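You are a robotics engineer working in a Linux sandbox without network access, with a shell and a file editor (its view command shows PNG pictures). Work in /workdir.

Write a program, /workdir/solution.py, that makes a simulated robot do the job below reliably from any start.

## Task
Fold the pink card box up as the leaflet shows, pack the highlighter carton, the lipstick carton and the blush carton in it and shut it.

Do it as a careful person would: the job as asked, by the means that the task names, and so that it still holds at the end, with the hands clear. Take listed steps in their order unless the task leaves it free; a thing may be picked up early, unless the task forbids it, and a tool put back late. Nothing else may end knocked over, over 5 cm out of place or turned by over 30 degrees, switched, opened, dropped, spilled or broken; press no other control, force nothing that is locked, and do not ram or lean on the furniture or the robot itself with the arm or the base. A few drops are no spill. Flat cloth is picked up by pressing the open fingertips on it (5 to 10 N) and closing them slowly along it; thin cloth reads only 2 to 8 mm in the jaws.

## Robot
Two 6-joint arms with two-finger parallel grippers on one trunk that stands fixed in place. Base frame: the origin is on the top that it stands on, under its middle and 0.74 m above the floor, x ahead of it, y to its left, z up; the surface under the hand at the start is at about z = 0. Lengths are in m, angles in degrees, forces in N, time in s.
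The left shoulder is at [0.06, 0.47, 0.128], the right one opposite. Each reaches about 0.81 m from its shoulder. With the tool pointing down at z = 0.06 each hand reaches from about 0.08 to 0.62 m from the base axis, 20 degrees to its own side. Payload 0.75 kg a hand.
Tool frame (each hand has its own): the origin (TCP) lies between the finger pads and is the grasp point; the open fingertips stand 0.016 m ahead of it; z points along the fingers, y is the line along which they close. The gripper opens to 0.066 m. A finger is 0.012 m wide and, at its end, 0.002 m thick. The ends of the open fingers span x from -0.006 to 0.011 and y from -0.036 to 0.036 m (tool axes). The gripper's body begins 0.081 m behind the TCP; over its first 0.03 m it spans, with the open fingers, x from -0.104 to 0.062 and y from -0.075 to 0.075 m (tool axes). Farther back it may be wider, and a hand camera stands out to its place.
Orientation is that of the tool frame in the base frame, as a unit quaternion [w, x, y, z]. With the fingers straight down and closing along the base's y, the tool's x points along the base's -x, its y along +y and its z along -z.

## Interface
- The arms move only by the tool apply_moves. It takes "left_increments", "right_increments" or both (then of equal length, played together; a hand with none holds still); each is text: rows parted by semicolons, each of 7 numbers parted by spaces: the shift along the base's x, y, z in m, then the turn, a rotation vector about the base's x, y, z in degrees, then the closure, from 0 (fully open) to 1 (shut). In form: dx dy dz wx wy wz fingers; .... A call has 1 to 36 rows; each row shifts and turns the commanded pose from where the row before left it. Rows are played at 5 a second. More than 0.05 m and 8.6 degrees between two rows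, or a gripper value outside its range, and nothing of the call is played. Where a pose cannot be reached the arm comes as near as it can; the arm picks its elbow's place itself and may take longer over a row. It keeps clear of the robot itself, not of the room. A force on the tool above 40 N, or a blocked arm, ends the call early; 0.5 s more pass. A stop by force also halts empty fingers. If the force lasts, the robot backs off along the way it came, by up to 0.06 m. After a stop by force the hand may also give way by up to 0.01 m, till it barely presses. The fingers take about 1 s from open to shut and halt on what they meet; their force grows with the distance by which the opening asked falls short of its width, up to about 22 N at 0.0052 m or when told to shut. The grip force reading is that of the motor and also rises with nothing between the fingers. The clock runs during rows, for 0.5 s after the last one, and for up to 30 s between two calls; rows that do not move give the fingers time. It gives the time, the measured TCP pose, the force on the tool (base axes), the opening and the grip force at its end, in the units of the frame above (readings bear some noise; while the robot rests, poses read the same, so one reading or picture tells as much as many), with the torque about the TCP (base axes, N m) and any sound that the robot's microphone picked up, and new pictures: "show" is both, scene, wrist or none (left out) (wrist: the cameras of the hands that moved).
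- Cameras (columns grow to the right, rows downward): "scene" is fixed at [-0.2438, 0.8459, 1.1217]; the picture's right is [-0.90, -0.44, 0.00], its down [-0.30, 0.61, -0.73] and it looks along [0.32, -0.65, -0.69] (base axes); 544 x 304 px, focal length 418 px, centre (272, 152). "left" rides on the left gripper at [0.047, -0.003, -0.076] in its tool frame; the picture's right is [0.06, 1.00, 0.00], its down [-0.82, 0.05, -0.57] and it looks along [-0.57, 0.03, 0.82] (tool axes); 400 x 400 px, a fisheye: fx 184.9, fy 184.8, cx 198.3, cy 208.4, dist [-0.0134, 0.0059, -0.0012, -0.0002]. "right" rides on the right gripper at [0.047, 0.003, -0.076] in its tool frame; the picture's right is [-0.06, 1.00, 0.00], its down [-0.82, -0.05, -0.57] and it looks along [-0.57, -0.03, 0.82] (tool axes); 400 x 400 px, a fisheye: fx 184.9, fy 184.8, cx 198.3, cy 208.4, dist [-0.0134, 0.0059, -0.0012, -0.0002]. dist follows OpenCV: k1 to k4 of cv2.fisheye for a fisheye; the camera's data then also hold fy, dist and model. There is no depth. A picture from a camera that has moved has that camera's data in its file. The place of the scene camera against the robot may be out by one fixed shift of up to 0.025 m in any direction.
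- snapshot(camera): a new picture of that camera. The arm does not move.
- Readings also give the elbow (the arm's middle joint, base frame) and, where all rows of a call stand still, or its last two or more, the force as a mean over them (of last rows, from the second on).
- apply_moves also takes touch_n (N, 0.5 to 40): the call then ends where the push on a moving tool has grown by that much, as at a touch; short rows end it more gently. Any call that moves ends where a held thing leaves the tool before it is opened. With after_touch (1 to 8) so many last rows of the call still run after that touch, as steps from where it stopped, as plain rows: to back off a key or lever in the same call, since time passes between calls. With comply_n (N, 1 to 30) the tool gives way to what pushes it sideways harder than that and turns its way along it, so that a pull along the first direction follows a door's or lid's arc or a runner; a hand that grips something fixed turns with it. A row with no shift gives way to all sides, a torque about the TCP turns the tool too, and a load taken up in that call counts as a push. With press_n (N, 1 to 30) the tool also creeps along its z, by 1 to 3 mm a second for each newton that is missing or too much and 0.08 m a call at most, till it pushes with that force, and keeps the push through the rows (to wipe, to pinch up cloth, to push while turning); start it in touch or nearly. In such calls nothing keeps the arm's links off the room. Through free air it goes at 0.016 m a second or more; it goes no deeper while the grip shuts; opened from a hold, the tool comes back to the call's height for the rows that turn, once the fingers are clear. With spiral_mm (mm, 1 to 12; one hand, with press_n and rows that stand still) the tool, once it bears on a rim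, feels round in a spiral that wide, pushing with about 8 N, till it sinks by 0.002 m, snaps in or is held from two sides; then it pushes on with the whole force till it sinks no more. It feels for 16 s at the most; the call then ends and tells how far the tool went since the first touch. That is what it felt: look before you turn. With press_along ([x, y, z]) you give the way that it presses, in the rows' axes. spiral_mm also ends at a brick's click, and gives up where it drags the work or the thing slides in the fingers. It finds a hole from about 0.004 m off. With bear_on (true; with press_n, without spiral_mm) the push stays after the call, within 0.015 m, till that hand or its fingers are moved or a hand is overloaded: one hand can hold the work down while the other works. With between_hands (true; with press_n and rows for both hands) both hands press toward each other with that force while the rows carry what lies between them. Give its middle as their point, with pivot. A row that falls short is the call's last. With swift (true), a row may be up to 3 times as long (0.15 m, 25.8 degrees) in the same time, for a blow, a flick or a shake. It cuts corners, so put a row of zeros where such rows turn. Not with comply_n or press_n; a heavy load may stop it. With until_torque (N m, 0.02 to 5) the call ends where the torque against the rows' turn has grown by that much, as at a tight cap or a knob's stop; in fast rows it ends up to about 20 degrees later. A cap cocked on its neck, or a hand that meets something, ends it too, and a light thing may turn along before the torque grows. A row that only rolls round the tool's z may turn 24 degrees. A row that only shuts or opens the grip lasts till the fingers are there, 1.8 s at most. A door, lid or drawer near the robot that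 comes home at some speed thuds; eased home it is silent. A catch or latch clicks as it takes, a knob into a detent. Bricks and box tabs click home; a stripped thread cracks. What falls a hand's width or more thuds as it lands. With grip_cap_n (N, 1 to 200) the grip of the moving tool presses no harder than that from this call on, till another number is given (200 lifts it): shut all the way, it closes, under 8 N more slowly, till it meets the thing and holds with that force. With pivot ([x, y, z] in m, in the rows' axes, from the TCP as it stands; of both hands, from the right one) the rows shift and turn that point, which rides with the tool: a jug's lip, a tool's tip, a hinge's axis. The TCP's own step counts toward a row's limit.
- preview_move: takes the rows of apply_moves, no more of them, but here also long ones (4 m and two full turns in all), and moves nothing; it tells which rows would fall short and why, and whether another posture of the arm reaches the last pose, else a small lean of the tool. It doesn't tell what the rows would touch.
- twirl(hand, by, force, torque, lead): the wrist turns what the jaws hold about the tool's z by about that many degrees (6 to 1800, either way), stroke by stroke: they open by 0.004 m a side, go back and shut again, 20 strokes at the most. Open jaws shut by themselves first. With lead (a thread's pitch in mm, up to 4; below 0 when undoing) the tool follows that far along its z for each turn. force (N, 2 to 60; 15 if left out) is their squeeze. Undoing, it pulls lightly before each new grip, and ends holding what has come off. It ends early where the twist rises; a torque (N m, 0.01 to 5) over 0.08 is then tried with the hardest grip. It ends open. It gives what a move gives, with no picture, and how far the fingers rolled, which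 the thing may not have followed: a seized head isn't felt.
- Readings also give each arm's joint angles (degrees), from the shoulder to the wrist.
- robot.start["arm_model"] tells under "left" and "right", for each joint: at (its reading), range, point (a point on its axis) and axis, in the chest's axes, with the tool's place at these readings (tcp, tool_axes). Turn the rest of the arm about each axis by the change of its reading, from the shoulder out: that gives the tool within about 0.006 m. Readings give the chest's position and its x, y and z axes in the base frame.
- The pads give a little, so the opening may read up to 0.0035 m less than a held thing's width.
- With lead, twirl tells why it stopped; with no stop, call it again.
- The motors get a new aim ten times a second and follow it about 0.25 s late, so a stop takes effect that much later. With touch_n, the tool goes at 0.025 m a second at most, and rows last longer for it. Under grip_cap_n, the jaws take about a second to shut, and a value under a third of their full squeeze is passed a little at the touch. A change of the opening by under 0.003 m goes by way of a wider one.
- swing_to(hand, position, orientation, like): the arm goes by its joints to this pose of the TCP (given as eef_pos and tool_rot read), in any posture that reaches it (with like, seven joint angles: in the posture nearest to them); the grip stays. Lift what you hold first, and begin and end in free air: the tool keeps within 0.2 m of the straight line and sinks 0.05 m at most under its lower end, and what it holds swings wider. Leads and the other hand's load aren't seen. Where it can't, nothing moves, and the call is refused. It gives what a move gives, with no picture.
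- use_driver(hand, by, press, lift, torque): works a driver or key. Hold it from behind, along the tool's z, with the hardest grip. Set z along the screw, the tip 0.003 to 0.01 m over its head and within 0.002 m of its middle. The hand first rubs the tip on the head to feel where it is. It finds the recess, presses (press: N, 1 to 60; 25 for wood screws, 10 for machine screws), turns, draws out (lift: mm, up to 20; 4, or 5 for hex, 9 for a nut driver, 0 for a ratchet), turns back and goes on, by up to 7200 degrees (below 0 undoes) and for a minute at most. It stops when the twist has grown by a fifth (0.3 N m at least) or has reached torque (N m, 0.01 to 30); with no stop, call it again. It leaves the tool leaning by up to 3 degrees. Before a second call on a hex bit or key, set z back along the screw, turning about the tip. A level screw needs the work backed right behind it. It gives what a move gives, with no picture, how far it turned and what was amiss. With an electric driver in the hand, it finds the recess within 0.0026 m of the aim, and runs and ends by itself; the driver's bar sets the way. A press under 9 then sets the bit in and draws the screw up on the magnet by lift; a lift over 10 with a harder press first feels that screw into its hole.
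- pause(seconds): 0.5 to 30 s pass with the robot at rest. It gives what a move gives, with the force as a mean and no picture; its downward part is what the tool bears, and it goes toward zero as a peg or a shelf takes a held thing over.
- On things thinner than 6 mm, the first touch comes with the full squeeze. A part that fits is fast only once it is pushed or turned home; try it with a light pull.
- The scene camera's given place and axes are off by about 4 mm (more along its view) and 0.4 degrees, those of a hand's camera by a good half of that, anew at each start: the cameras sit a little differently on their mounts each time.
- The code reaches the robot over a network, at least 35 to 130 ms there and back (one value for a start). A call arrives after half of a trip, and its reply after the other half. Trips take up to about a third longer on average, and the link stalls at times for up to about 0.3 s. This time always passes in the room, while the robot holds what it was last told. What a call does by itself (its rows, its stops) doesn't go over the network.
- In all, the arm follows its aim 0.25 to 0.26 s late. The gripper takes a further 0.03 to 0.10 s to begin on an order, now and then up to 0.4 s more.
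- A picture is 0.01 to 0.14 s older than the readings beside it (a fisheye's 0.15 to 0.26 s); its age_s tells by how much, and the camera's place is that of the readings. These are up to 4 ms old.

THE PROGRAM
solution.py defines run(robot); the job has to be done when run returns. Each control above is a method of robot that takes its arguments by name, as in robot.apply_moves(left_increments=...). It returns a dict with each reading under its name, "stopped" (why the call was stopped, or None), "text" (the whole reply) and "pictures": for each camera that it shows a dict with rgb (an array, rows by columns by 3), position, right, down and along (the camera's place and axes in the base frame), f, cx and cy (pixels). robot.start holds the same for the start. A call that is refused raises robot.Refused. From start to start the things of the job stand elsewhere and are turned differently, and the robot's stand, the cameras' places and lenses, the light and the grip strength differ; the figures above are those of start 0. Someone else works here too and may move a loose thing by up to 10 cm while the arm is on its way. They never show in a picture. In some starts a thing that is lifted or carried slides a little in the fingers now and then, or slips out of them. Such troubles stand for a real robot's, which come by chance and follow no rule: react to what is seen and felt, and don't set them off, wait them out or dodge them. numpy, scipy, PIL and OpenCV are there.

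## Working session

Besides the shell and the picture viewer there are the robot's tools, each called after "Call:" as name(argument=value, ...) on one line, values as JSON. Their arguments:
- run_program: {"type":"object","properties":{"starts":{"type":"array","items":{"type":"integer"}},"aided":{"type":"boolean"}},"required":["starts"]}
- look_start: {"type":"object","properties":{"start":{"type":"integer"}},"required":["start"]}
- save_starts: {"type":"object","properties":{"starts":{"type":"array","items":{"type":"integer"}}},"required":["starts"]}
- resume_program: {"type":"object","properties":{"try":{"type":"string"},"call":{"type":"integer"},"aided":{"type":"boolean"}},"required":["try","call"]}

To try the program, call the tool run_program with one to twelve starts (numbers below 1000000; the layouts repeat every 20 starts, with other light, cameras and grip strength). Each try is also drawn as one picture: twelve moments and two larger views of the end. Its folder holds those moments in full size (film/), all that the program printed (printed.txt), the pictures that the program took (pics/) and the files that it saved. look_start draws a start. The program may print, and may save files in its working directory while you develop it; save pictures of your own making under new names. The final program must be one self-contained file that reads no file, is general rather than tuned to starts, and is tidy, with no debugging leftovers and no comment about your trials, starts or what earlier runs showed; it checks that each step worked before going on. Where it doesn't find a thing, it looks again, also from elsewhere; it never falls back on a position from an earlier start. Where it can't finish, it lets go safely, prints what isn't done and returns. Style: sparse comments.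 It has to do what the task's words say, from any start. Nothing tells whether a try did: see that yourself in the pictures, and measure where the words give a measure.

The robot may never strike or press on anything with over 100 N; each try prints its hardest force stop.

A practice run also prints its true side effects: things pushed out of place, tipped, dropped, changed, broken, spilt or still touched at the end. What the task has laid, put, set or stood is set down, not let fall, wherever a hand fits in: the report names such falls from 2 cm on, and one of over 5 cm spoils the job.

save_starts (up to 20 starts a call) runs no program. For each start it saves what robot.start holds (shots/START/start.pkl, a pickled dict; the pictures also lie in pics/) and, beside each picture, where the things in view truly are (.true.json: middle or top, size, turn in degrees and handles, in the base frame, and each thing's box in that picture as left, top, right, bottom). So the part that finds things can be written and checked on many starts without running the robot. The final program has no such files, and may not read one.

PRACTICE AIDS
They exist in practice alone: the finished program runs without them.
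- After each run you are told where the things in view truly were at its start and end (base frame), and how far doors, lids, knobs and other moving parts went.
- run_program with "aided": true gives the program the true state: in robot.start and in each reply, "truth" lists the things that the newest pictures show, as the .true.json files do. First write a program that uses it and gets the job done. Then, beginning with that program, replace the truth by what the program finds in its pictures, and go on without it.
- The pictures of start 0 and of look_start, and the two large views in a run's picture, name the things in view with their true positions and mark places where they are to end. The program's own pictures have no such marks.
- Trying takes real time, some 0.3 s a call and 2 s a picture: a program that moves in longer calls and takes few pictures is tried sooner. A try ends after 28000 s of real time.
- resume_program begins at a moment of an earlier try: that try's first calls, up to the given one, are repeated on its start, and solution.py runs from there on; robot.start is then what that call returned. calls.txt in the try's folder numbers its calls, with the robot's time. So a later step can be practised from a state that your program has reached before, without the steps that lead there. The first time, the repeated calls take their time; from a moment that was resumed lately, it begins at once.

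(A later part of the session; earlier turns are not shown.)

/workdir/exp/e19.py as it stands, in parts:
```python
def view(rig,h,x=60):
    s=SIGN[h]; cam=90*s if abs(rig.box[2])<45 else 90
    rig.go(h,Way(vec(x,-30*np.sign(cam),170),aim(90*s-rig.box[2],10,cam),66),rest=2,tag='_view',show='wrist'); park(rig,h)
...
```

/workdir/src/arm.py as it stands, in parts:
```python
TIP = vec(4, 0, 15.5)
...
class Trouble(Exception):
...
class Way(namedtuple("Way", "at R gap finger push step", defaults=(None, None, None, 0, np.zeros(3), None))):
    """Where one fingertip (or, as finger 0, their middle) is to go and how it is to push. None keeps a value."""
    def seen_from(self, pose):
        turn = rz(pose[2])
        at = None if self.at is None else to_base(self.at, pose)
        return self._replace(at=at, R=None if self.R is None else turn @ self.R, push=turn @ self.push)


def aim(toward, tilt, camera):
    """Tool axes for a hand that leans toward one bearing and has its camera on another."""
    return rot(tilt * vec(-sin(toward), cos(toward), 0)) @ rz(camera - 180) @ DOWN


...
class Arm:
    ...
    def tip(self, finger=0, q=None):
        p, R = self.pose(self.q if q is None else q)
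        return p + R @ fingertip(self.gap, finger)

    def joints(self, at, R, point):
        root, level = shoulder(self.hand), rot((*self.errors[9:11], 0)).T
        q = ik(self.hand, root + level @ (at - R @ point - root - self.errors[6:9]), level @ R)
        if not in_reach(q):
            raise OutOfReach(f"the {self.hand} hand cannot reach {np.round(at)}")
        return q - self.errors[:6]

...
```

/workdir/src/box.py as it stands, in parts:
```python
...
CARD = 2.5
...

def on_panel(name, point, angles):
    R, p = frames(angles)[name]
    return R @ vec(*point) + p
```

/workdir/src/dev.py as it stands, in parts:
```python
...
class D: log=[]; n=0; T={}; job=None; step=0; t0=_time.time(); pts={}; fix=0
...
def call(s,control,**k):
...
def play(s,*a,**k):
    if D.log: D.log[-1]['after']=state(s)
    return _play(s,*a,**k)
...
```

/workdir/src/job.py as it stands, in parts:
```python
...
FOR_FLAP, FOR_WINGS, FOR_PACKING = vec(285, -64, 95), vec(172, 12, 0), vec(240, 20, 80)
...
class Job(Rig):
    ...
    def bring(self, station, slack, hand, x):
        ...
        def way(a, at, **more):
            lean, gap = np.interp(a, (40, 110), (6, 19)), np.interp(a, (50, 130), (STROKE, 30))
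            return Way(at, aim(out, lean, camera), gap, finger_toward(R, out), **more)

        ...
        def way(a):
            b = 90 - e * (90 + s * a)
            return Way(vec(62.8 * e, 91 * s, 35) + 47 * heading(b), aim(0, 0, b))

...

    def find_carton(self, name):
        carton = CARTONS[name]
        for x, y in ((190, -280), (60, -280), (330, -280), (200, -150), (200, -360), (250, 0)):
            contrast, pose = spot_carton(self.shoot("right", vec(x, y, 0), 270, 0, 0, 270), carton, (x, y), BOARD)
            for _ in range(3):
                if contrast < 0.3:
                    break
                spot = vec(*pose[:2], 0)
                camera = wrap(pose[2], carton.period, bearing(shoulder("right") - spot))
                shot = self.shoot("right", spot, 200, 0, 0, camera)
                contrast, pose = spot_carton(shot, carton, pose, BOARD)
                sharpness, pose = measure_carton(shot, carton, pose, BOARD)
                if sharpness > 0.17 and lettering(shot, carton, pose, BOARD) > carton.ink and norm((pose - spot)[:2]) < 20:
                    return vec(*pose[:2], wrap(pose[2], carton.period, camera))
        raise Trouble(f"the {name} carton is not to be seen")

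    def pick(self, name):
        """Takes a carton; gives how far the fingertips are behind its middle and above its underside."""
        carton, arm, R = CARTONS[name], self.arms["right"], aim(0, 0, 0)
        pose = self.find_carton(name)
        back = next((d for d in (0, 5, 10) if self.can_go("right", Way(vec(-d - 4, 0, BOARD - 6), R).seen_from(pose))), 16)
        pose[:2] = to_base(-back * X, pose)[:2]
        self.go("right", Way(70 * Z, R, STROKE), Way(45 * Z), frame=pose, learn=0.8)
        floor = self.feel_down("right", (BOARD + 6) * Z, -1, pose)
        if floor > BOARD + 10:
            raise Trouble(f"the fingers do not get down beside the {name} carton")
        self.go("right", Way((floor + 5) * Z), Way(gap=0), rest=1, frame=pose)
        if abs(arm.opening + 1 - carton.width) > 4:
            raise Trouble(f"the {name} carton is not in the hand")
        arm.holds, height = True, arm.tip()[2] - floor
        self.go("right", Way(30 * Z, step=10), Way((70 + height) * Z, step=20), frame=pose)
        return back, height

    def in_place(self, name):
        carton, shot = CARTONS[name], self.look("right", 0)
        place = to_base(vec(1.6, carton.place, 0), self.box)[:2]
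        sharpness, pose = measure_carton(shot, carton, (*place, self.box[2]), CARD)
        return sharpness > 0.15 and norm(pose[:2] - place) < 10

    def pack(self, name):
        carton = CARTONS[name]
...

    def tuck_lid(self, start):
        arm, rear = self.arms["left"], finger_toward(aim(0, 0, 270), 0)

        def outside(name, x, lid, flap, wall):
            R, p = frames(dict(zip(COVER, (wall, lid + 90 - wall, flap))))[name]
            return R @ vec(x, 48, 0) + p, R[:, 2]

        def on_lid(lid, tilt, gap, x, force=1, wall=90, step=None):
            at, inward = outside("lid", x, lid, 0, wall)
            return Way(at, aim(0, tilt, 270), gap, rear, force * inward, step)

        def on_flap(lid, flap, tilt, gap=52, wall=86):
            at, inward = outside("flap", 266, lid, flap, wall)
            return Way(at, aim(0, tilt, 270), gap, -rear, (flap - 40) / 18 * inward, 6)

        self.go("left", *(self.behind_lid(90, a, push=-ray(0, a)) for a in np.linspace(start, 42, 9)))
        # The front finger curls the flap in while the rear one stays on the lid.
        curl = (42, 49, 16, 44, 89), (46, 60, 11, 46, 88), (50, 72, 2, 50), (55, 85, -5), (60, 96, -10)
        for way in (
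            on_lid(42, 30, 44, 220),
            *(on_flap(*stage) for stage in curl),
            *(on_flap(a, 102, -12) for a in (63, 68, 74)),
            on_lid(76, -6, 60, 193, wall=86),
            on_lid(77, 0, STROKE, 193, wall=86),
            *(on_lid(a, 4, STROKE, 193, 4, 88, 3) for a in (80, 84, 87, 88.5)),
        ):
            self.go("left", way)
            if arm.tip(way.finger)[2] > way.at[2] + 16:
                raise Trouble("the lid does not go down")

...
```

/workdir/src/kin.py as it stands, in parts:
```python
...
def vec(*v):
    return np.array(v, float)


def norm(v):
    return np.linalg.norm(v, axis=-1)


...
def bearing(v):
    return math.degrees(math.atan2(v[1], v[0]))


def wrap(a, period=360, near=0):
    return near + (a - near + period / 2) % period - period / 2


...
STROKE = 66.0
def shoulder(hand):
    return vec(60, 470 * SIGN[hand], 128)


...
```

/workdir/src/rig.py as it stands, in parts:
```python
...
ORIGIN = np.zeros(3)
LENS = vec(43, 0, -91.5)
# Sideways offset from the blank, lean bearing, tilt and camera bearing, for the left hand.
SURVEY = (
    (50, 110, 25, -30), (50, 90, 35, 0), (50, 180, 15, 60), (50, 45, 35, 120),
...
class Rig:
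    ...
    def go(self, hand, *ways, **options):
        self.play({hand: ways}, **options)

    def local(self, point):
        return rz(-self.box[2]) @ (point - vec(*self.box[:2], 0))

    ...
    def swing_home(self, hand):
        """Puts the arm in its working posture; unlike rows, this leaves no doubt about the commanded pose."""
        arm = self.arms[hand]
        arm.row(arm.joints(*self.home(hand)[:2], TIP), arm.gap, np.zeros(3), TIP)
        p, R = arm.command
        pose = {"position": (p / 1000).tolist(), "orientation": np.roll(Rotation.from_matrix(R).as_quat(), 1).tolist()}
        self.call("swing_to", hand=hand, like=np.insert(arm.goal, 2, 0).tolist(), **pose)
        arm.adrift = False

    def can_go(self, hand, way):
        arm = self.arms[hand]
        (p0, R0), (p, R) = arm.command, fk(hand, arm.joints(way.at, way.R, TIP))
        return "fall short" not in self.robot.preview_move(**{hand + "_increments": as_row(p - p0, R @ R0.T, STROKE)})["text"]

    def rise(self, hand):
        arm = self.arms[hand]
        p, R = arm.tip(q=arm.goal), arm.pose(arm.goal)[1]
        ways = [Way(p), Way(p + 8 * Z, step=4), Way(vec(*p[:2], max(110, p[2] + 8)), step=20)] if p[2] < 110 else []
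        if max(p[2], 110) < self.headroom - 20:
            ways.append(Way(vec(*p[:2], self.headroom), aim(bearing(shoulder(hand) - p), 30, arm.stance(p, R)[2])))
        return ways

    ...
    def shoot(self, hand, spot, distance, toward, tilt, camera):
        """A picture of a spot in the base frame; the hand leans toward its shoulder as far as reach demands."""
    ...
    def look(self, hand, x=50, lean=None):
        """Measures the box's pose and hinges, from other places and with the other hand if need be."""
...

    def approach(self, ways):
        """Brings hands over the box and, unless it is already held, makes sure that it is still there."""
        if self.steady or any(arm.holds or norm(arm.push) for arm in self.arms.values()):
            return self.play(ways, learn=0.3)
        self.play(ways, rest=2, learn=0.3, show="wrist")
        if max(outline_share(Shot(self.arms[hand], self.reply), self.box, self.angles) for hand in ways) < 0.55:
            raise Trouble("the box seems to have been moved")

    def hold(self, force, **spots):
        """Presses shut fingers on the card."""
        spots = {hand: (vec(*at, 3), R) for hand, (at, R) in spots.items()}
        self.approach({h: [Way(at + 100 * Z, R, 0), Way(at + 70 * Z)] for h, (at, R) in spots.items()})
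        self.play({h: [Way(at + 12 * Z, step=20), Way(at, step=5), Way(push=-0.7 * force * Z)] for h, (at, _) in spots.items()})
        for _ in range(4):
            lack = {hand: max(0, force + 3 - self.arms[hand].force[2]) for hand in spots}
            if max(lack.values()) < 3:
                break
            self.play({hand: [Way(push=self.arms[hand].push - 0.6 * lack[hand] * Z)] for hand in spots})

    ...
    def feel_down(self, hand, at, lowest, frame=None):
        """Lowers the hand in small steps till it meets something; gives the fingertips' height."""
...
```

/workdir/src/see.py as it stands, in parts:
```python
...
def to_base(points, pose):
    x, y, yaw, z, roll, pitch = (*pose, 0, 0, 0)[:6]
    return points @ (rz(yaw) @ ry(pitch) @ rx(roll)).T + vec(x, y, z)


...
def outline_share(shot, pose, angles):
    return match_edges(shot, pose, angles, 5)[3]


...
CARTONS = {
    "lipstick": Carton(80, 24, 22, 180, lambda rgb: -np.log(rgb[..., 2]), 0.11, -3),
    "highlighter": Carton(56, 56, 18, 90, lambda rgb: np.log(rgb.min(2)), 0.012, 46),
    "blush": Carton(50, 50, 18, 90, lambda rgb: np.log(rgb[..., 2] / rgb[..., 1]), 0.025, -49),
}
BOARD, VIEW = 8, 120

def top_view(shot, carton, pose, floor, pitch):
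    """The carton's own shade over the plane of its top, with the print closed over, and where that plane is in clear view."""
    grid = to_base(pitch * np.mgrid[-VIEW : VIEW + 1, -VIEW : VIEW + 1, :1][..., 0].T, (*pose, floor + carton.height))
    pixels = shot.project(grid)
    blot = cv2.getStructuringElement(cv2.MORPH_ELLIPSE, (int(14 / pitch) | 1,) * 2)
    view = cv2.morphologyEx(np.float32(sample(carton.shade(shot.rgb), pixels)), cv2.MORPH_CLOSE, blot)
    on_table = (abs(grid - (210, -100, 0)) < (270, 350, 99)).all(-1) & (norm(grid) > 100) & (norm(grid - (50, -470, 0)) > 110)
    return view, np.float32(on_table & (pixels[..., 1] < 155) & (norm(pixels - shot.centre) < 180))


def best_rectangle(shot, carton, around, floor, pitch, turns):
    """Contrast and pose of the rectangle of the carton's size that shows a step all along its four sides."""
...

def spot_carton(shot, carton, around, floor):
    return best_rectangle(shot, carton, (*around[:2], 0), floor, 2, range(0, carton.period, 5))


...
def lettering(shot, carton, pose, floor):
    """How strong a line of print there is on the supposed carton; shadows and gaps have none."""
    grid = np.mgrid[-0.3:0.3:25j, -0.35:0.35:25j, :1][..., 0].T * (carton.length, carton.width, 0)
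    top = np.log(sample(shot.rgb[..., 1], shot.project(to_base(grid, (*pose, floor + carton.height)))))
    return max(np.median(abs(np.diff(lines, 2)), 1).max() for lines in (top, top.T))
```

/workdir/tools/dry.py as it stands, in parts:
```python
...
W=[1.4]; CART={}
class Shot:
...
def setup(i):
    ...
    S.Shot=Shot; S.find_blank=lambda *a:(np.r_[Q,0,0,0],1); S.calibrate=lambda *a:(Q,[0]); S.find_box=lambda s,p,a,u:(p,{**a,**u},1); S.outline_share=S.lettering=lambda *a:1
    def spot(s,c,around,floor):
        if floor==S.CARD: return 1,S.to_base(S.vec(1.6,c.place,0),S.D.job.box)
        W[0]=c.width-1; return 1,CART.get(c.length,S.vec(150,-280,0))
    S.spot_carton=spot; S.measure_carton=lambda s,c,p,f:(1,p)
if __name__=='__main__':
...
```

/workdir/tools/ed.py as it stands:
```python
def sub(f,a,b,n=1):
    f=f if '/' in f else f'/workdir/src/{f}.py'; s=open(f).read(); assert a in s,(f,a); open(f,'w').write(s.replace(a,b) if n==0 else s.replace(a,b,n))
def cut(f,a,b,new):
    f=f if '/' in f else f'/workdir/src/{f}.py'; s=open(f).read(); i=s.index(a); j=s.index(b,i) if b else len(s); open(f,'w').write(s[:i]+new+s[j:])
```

```bash
cd /workdir; cat > /tmp/e.py <<'E'
from ed import *
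sub('rig','''        arm = self.arms[hand]
        arm.row(arm.joints(*self.home(hand)[:2], TIP), arm.gap, np.zeros(3), TIP)
''','''        arm = self.arms[hand]
        row = partial(arm.row, gap=arm.gap, push=np.zeros(3), point=TIP)
        if arm.q[2] < 25:
            # A straight elbow may buckle either way; curling the whole arm bends it the right way.
            self.call("apply_moves", **{hand + "_increments": ";".join(map(row, np.linspace(arm.q, arm.q + CURL, 5)))})
        row(arm.joints(*self.home(hand)[:2], TIP))
''')
sub('rig','LENS = vec(43, 0, -91.5)\n','LENS = vec(43, 0, -91.5)\nCURL = vec(0, 3, 8, 0, 7, 0)\n')
cut('rig','    def approach(self','    def hold(','''    def approach(self, ways):
        """Brings hands over the box and, unless it is already held, makes sure that it is still there."""
        if self.steady or any(arm.holds or norm(arm.push) for hand, arm in self.arms.items() if hand not in ways):
            return self.play(ways, learn=0.3)
        self.play(ways, rest=2, learn=0.3, show="wrist")
        if max(outline_share(Shot(self.arms[hand], self.reply), self.box, self.angles) for hand in ways) < 0.45:
            raise Trouble("the box seems to have been moved")

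''')
sub('job','*(on_flap(a, 102, -12) for a in (63, 68, 74)),','*(on_flap(*stage, -12) for stage in ((63, 103), (68, 108), (73, 110))),')
cut('job','    def find_carton','    def tuck_lid','''    def find_carton(self, name):
        carton, unlettered = CARTONS[name], []
        for x, y in ((190, -280), (60, -280), (330, -280), (200, -150), (250, 0), (200, -360)):
            contrast, pose = spot_carton(self.shoot("right", vec(x, y, 0), 270, 0, 0, 270), carton, (x, y))
            for _ in range(3):
                if contrast < 0.3:
                    break
                spot = vec(*pose[:2], 0)
                home = bearing(shoulder("right") - spot)
                shot = self.shoot("right", spot, 200, 0, 0, wrap(pose[2], carton.period, home))
                contrast, pose = spot_carton(shot, carton, pose)
                sharpness, pose = measure_carton(shot, carton, pose)
                if sharpness > 0.17 and norm((pose - spot)[:2]) < 20:
                    pose[2] = wrap(pose[2], carton.period, home)
                    if lettering(shot, carton, pose) > carton.ink:
                        return pose
                    unlettered.append((sharpness, *pose))
                    break
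        if not unlettered:
            raise Trouble(f"the {name} carton is not to be seen")
        return vec(*max(unlettered)[1:])

    def pick(self, name, pose, tilt):
        """Takes a carton; gives how far the fingertips are above its underside."""
        carton, arm = CARTONS[name], self.arms["right"]
        self.go("right", Way(75 * Z, aim(180, tilt, 0), STROKE), Way(46 * Z), rest=4, frame=pose, learn=0.8, show="wrist")
        sharpness, seen = measure_carton(Shot(arm, self.reply), carton, pose)
        if sharpness < 0.05 or norm((seen - pose)[:2]) > 8 or abs(seen[2] - pose[2]) > 8:
            raise Trouble(f"the {name} carton seems to have been moved")
        self.go("right", Way(gap=min(STROKE, carton.width + 22)))
        floor = self.feel_down("right", (BOARD + 6) * Z, -1, pose)
        if floor > BOARD + 10:
            raise Trouble(f"the fingers do not get down beside the {name} carton")
        self.go("right", Way((floor + 3) * Z), Way(gap=0), rest=1, frame=pose)
        if abs(arm.opening + 1 - carton.width) > 4:
            raise Trouble(f"the {name} carton is not in the hand")
        arm.holds = True
        return arm.tip()[2] - floor

    def set_down(self, name, at, frame):
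        arm = self.arms["right"]
        for above in (60, 42, 28):
            self.go("right", Way(at + above * Z, step=10), frame=frame, learn=0.5)
            if arm.tip()[2] > at[2] + above + 11:
                raise Trouble(f"the {name} carton does not go down")
        self.feel_down("right", at + 6 * Z, at[2] - 1 - BOARD, frame)
        self.go("right", Way(gap=min(STROKE, CARTONS[name].width + 12)), rest=1)

    def in_place(self, name):
        carton, shot = CARTONS[name], self.look("right", 0)
        place = vec(1.6, carton.place, 0)
        sharpness, pose = measure_carton(shot, carton, (*to_base(place, self.box)[:2], self.box[2]))
        return sharpness > 0.15 and all(abs(self.local(pose) - place)[:2] < (12, 8))

    def pack(self, name):
        carton = CARTONS[name]
        if self.doubt and self.in_place(name):
            return True
        self.bring(FOR_PACKING, 25, "left", 50)
        pose = self.find_carton(name)
        # Close to its own shoulder the hand has room only if it leans away.
        leaning = {tilt: Way(vec(-4, 0, 2), aim(180, tilt, 0)).seen_from(pose) for tilt in (0, 6, 12, 18)}
        tilt = next((tilt for tilt, way in leaning.items() if self.can_go("right", way)), 24)
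        height = self.pick(name, pose, tilt)
        place, camera = vec(1.6, carton.place, CARD + height), carton.period * np.sign(carton.place)
        aloft = Way((78 + height) * Z, aim(180, tilt, 0), step=20)
        try:
            self.go("right", Way(30 * Z, step=10), aloft, frame=pose)
            self.approach({"right": [Way(place + 76 * Z, aim(camera + 180, tilt, camera))]})
            self.set_down(name, place, self.box)
        except Slip:
            raise
        except Trouble:
            self.go("right", *self.rise("right"), aloft.seen_from(pose), frame=ORIGIN)
            self.set_down(name, (BOARD + height) * Z, pose)
            raise
        return self.in_place(name)

''')
sub('see','''def top_view(shot, carton, pose, floor, pitch):
    """The carton's own shade over the plane of its top, with the print closed over, and where that plane is in clear view."""
''','''def top_view(shot, carton, pose, floor, pitch):
    """The carton's own shade over the plane of its top, with the print closed over, and where its middle may be."""
''')
sub('see','''    return view, np.float32(on_table & (pixels[..., 1] < 155) & (norm(pixels - shot.centre) < 180))''',
'''    in_view = (pixels[..., 1] < 155) & (norm(pixels - shot.centre) < 180) | (norm(grid - grid[VIEW, VIEW]) < 20)
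    return view, np.float32(on_table & in_view)''')
cut('see','def spot_carton','    top = np.log','''def spot_carton(shot, carton, around):
    return best_rectangle(shot, carton, (*around[:2], 0), BOARD, 2, range(0, carton.period, 5))


def measure_carton(shot, carton, pose):
    fits = [best_rectangle(shot, carton, pose, floor, 0.5, range(-15, 16)) for floor in (0, BOARD / 2, BOARD)]
    return max(fits, key=lambda fit: fit[0])


def lettering(shot, carton, pose):
    """How strong a line of print there is on the supposed carton; shadows and gaps have none."""
    grid = np.mgrid[-0.3:0.3:25j, -0.35:0.35:25j, :1][..., 0].T * (carton.length, carton.width, 0)
''')
sub('see','to_base(grid, (*pose, floor + carton.height)))))','to_base(grid, (*pose, BOARD + carton.height)))))')
sub('box','\n\n\n\ndef on_panel','\n\n\ndef on_panel')
sub('/workdir/tools/dry.py','''    def spot(s,c,around,floor):
        if floor==S.CARD: return 1,S.to_base(S.vec(1.6,c.place,0),S.D.job.box)
        W[0]=c.width-1; return 1,CART.get(c.length,S.vec(150,-280,0))
    S.spot_carton=spot; S.measure_carton=lambda s,c,p,f:(1,p)''','''    def meas(s,c,p): W[0]=c.width-1; return 1,S.vec(*p)
    S.spot_carton=lambda s,c,a:(1,CART.get(c.length,S.vec(150,-280,0)).copy()); S.measure_carton=meas''')
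E
./py /tmp/e.py; ./mk; for s in 8 3 10; do ./py tools/dry.py $s | cut -c1-170 | tail -12; done; ./py tools/dry.py 8 v | sed -n '/== 12/,/== 13/p' | cut -c1-150
```

```text
steps 0 None
    def main(job,steps): print("ALL DONE" if all(job.attempt(*s) for s in steps[FIRST:LAST]) else "NOT DONE")
    def main(job,steps): print("ALL DONE" if all(job.attempt(*s) for s in steps[FIRST:LAST]) else "NOT DONE")
TypeError: row() got an unexpected keyword argument 'push'
t=0 real 0
    def main(job,steps): print("ALL DONE" if all(job.attempt(*s) for s in steps[FIRST:LAST]) else "NOT DONE")
    def main(job,steps): print("ALL DONE" if all(job.attempt(*s) for s in steps[FIRST:LAST]) else "NOT DONE")
TypeError: row() got an unexpected keyword argument 'push'
t=0 real 0
    def main(job,steps): print("ALL DONE" if all(job.attempt(*s) for s in steps[FIRST:LAST]) else "NOT DONE")
    def main(job,steps): print("ALL DONE" if all(job.attempt(*s) for s in steps[FIRST:LAST]) else "NOT DONE")
TypeError: row() got an unexpected keyword argument 'push'
t=0 real 0
```

```bash
cd /workdir; sed -i 's/^def row(s,q,gap,\*a): \(.*\)return _row(s,q,gap,\*a)/def row(s,q,gap,push,point): \1return _row(s,q,gap,push,point)/' tools/dry.py; for s in 8 3 10; do ./py tools/dry.py $s | cut -c1-150 | grep -v 'NEAR [12][0-9]' | tail -8; done; ./py tools/dry.py 8 v | sed -n '/== 12/,/== 13/p' | cut -c1-120
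```

```text
#16 shoot |r[205 -117 143] ['76 3 101 -15 72 -39; JUMP 15 '] 
#18 shoot |r[242 -221 143] ['58 -29 138 -12 37 66; JUMP 16 '] 
t=900 real 8
#9 shoot |l[242 136 143] ['68 -13 125 -21 37 82; JUMP 15 '] 
t=899 real 8
#18 shoot |r[242 -146 143] ['67 -15 127 -21 37 80; JUMP 15 '] 
t=899 real 8
== 12 packing the blush carton t=790
#319 shoot |r[-262 5 179] ['61 -16 113 0 82 -28; '] 
  spot_carton 1.00 [ 229. -323.  -94.]
#320 shoot |r[-297 -44 109] ['48 -14 126 0 68 -37; '] 
  spot_carton 1.00 [ 229. -323.  -94.]
  measure_carton 1.00 [ 229. -323.  -94.]
  lettering 1.000
#321 pick |r[-340 -49 46] ['41 -14 139 0 55 -44; '] 
  measure_carton 1.00 [ 229. -323.  -94.]
#322 pick |r[-340 -49 46] ['41 -14 139 0 55 -44; '] 
#323 feel_down |r[-340 -49 14] ['41 -9 142 0 47 -44; '] 
#324 feel_down |r[-340 -49 12] ['41 -9 143 0 46 -44; '] 
#325 feel_down |r[-340 -49 9] ['41 -8 143 0 45 -44; '] 
#326 feel_down |r[-339.7 -48.7 6.5] ['41 -8 143 0 45 -44; '] 
#327 feel_down |r[-339.7 -48.7 4. ] ['41 -8 143 0 44 -44; '] 
#328 feel_down |r[-339.7 -48.7 1.5] ['41 -7 143 0 43 -44; '] 
#329 feel_down |r[-339.7 -48.7 -1. ] ['41 -7 144 0 43 -44; '] 
#330 feel_down |r[-339.7 -48.7 -3.5] ['41 -6 144 0 42 -44; '] 
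#331 pick |r[-339.7 -48.7 -0.5] o49.0 ['41 -7 143 0 43 -44; '] 
#332 pack |r[-340 -49 81] o49.0 ['41 -18 135 0 63 -44; '] 
#333 pack |r[2 -49 82] o49.0 ['65 38 56 0 84 -104; '] 
  outline_share 1.00
#334 set_down |r[2 -49 66] o1.4 ['65 39 58 0 82 -104; '] 
#335 set_down |r[2 -49 48] o1.4 ['65 40 60 0 79 -104; '] 
#336 set_down |r[2 -49 34] o1.4 ['65 40 62 0 76 -104; '] 
#337 feel_down |r[2 -49 12] o1.4 ['65 42 64 0 73 -104; '] 
#338 feel_down |r[2 -49 9] o1.4 ['65 42 64 0 73 -104; '] 
#339 feel_down |r[1.6 -49. 6.5] o1.4 ['65 42 64 0 73 -104; '] 
#340 feel_down |r[1.6 -49. 4. ] o1.4 ['65 42 64 0 72 -104; '] 
#341 feel_down |r[1.6 -49. 1.5] o1.4 ['65 42 64 0 72 -104; '] 
#342 feel_down |r[1.6 -49. -1. ] o1.4 ['65 42 65 0 71 -104; '] 
#343 feel_down |r[1.6 -49. -3.5] o1.4 ['65 43 65 0 71 -104; '] 
#344 feel_down |r[1.6 -49. -6. ] o1.4 ['65 43 65 0 71 -104; '] 
#345 set_down |r[1.6 -49. -6. ] ['65 43 65 0 71 -104; '] 
#346 shoot |r[-28 -48 170] ['61 24 65 4 82 58; '] 
#347 shoot |r[-30 -48 174] ['61 22 66 4 82 71; '] 
  find_box [240.  20.  80.] err [ 85.6 112.4  92.9] share 1.00 rs=88(-0) rbe=85(0) rfe=85(-0) ls=88(nan) lbe=85(0) lfe=8
#348 park |r[-292 -72 170] ['40 -16 116 3 77 39; '] 
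  measure_carton 1.00 [288.5  13.1  80. ]
== -> True
== 13 shutting the lid t=839
```

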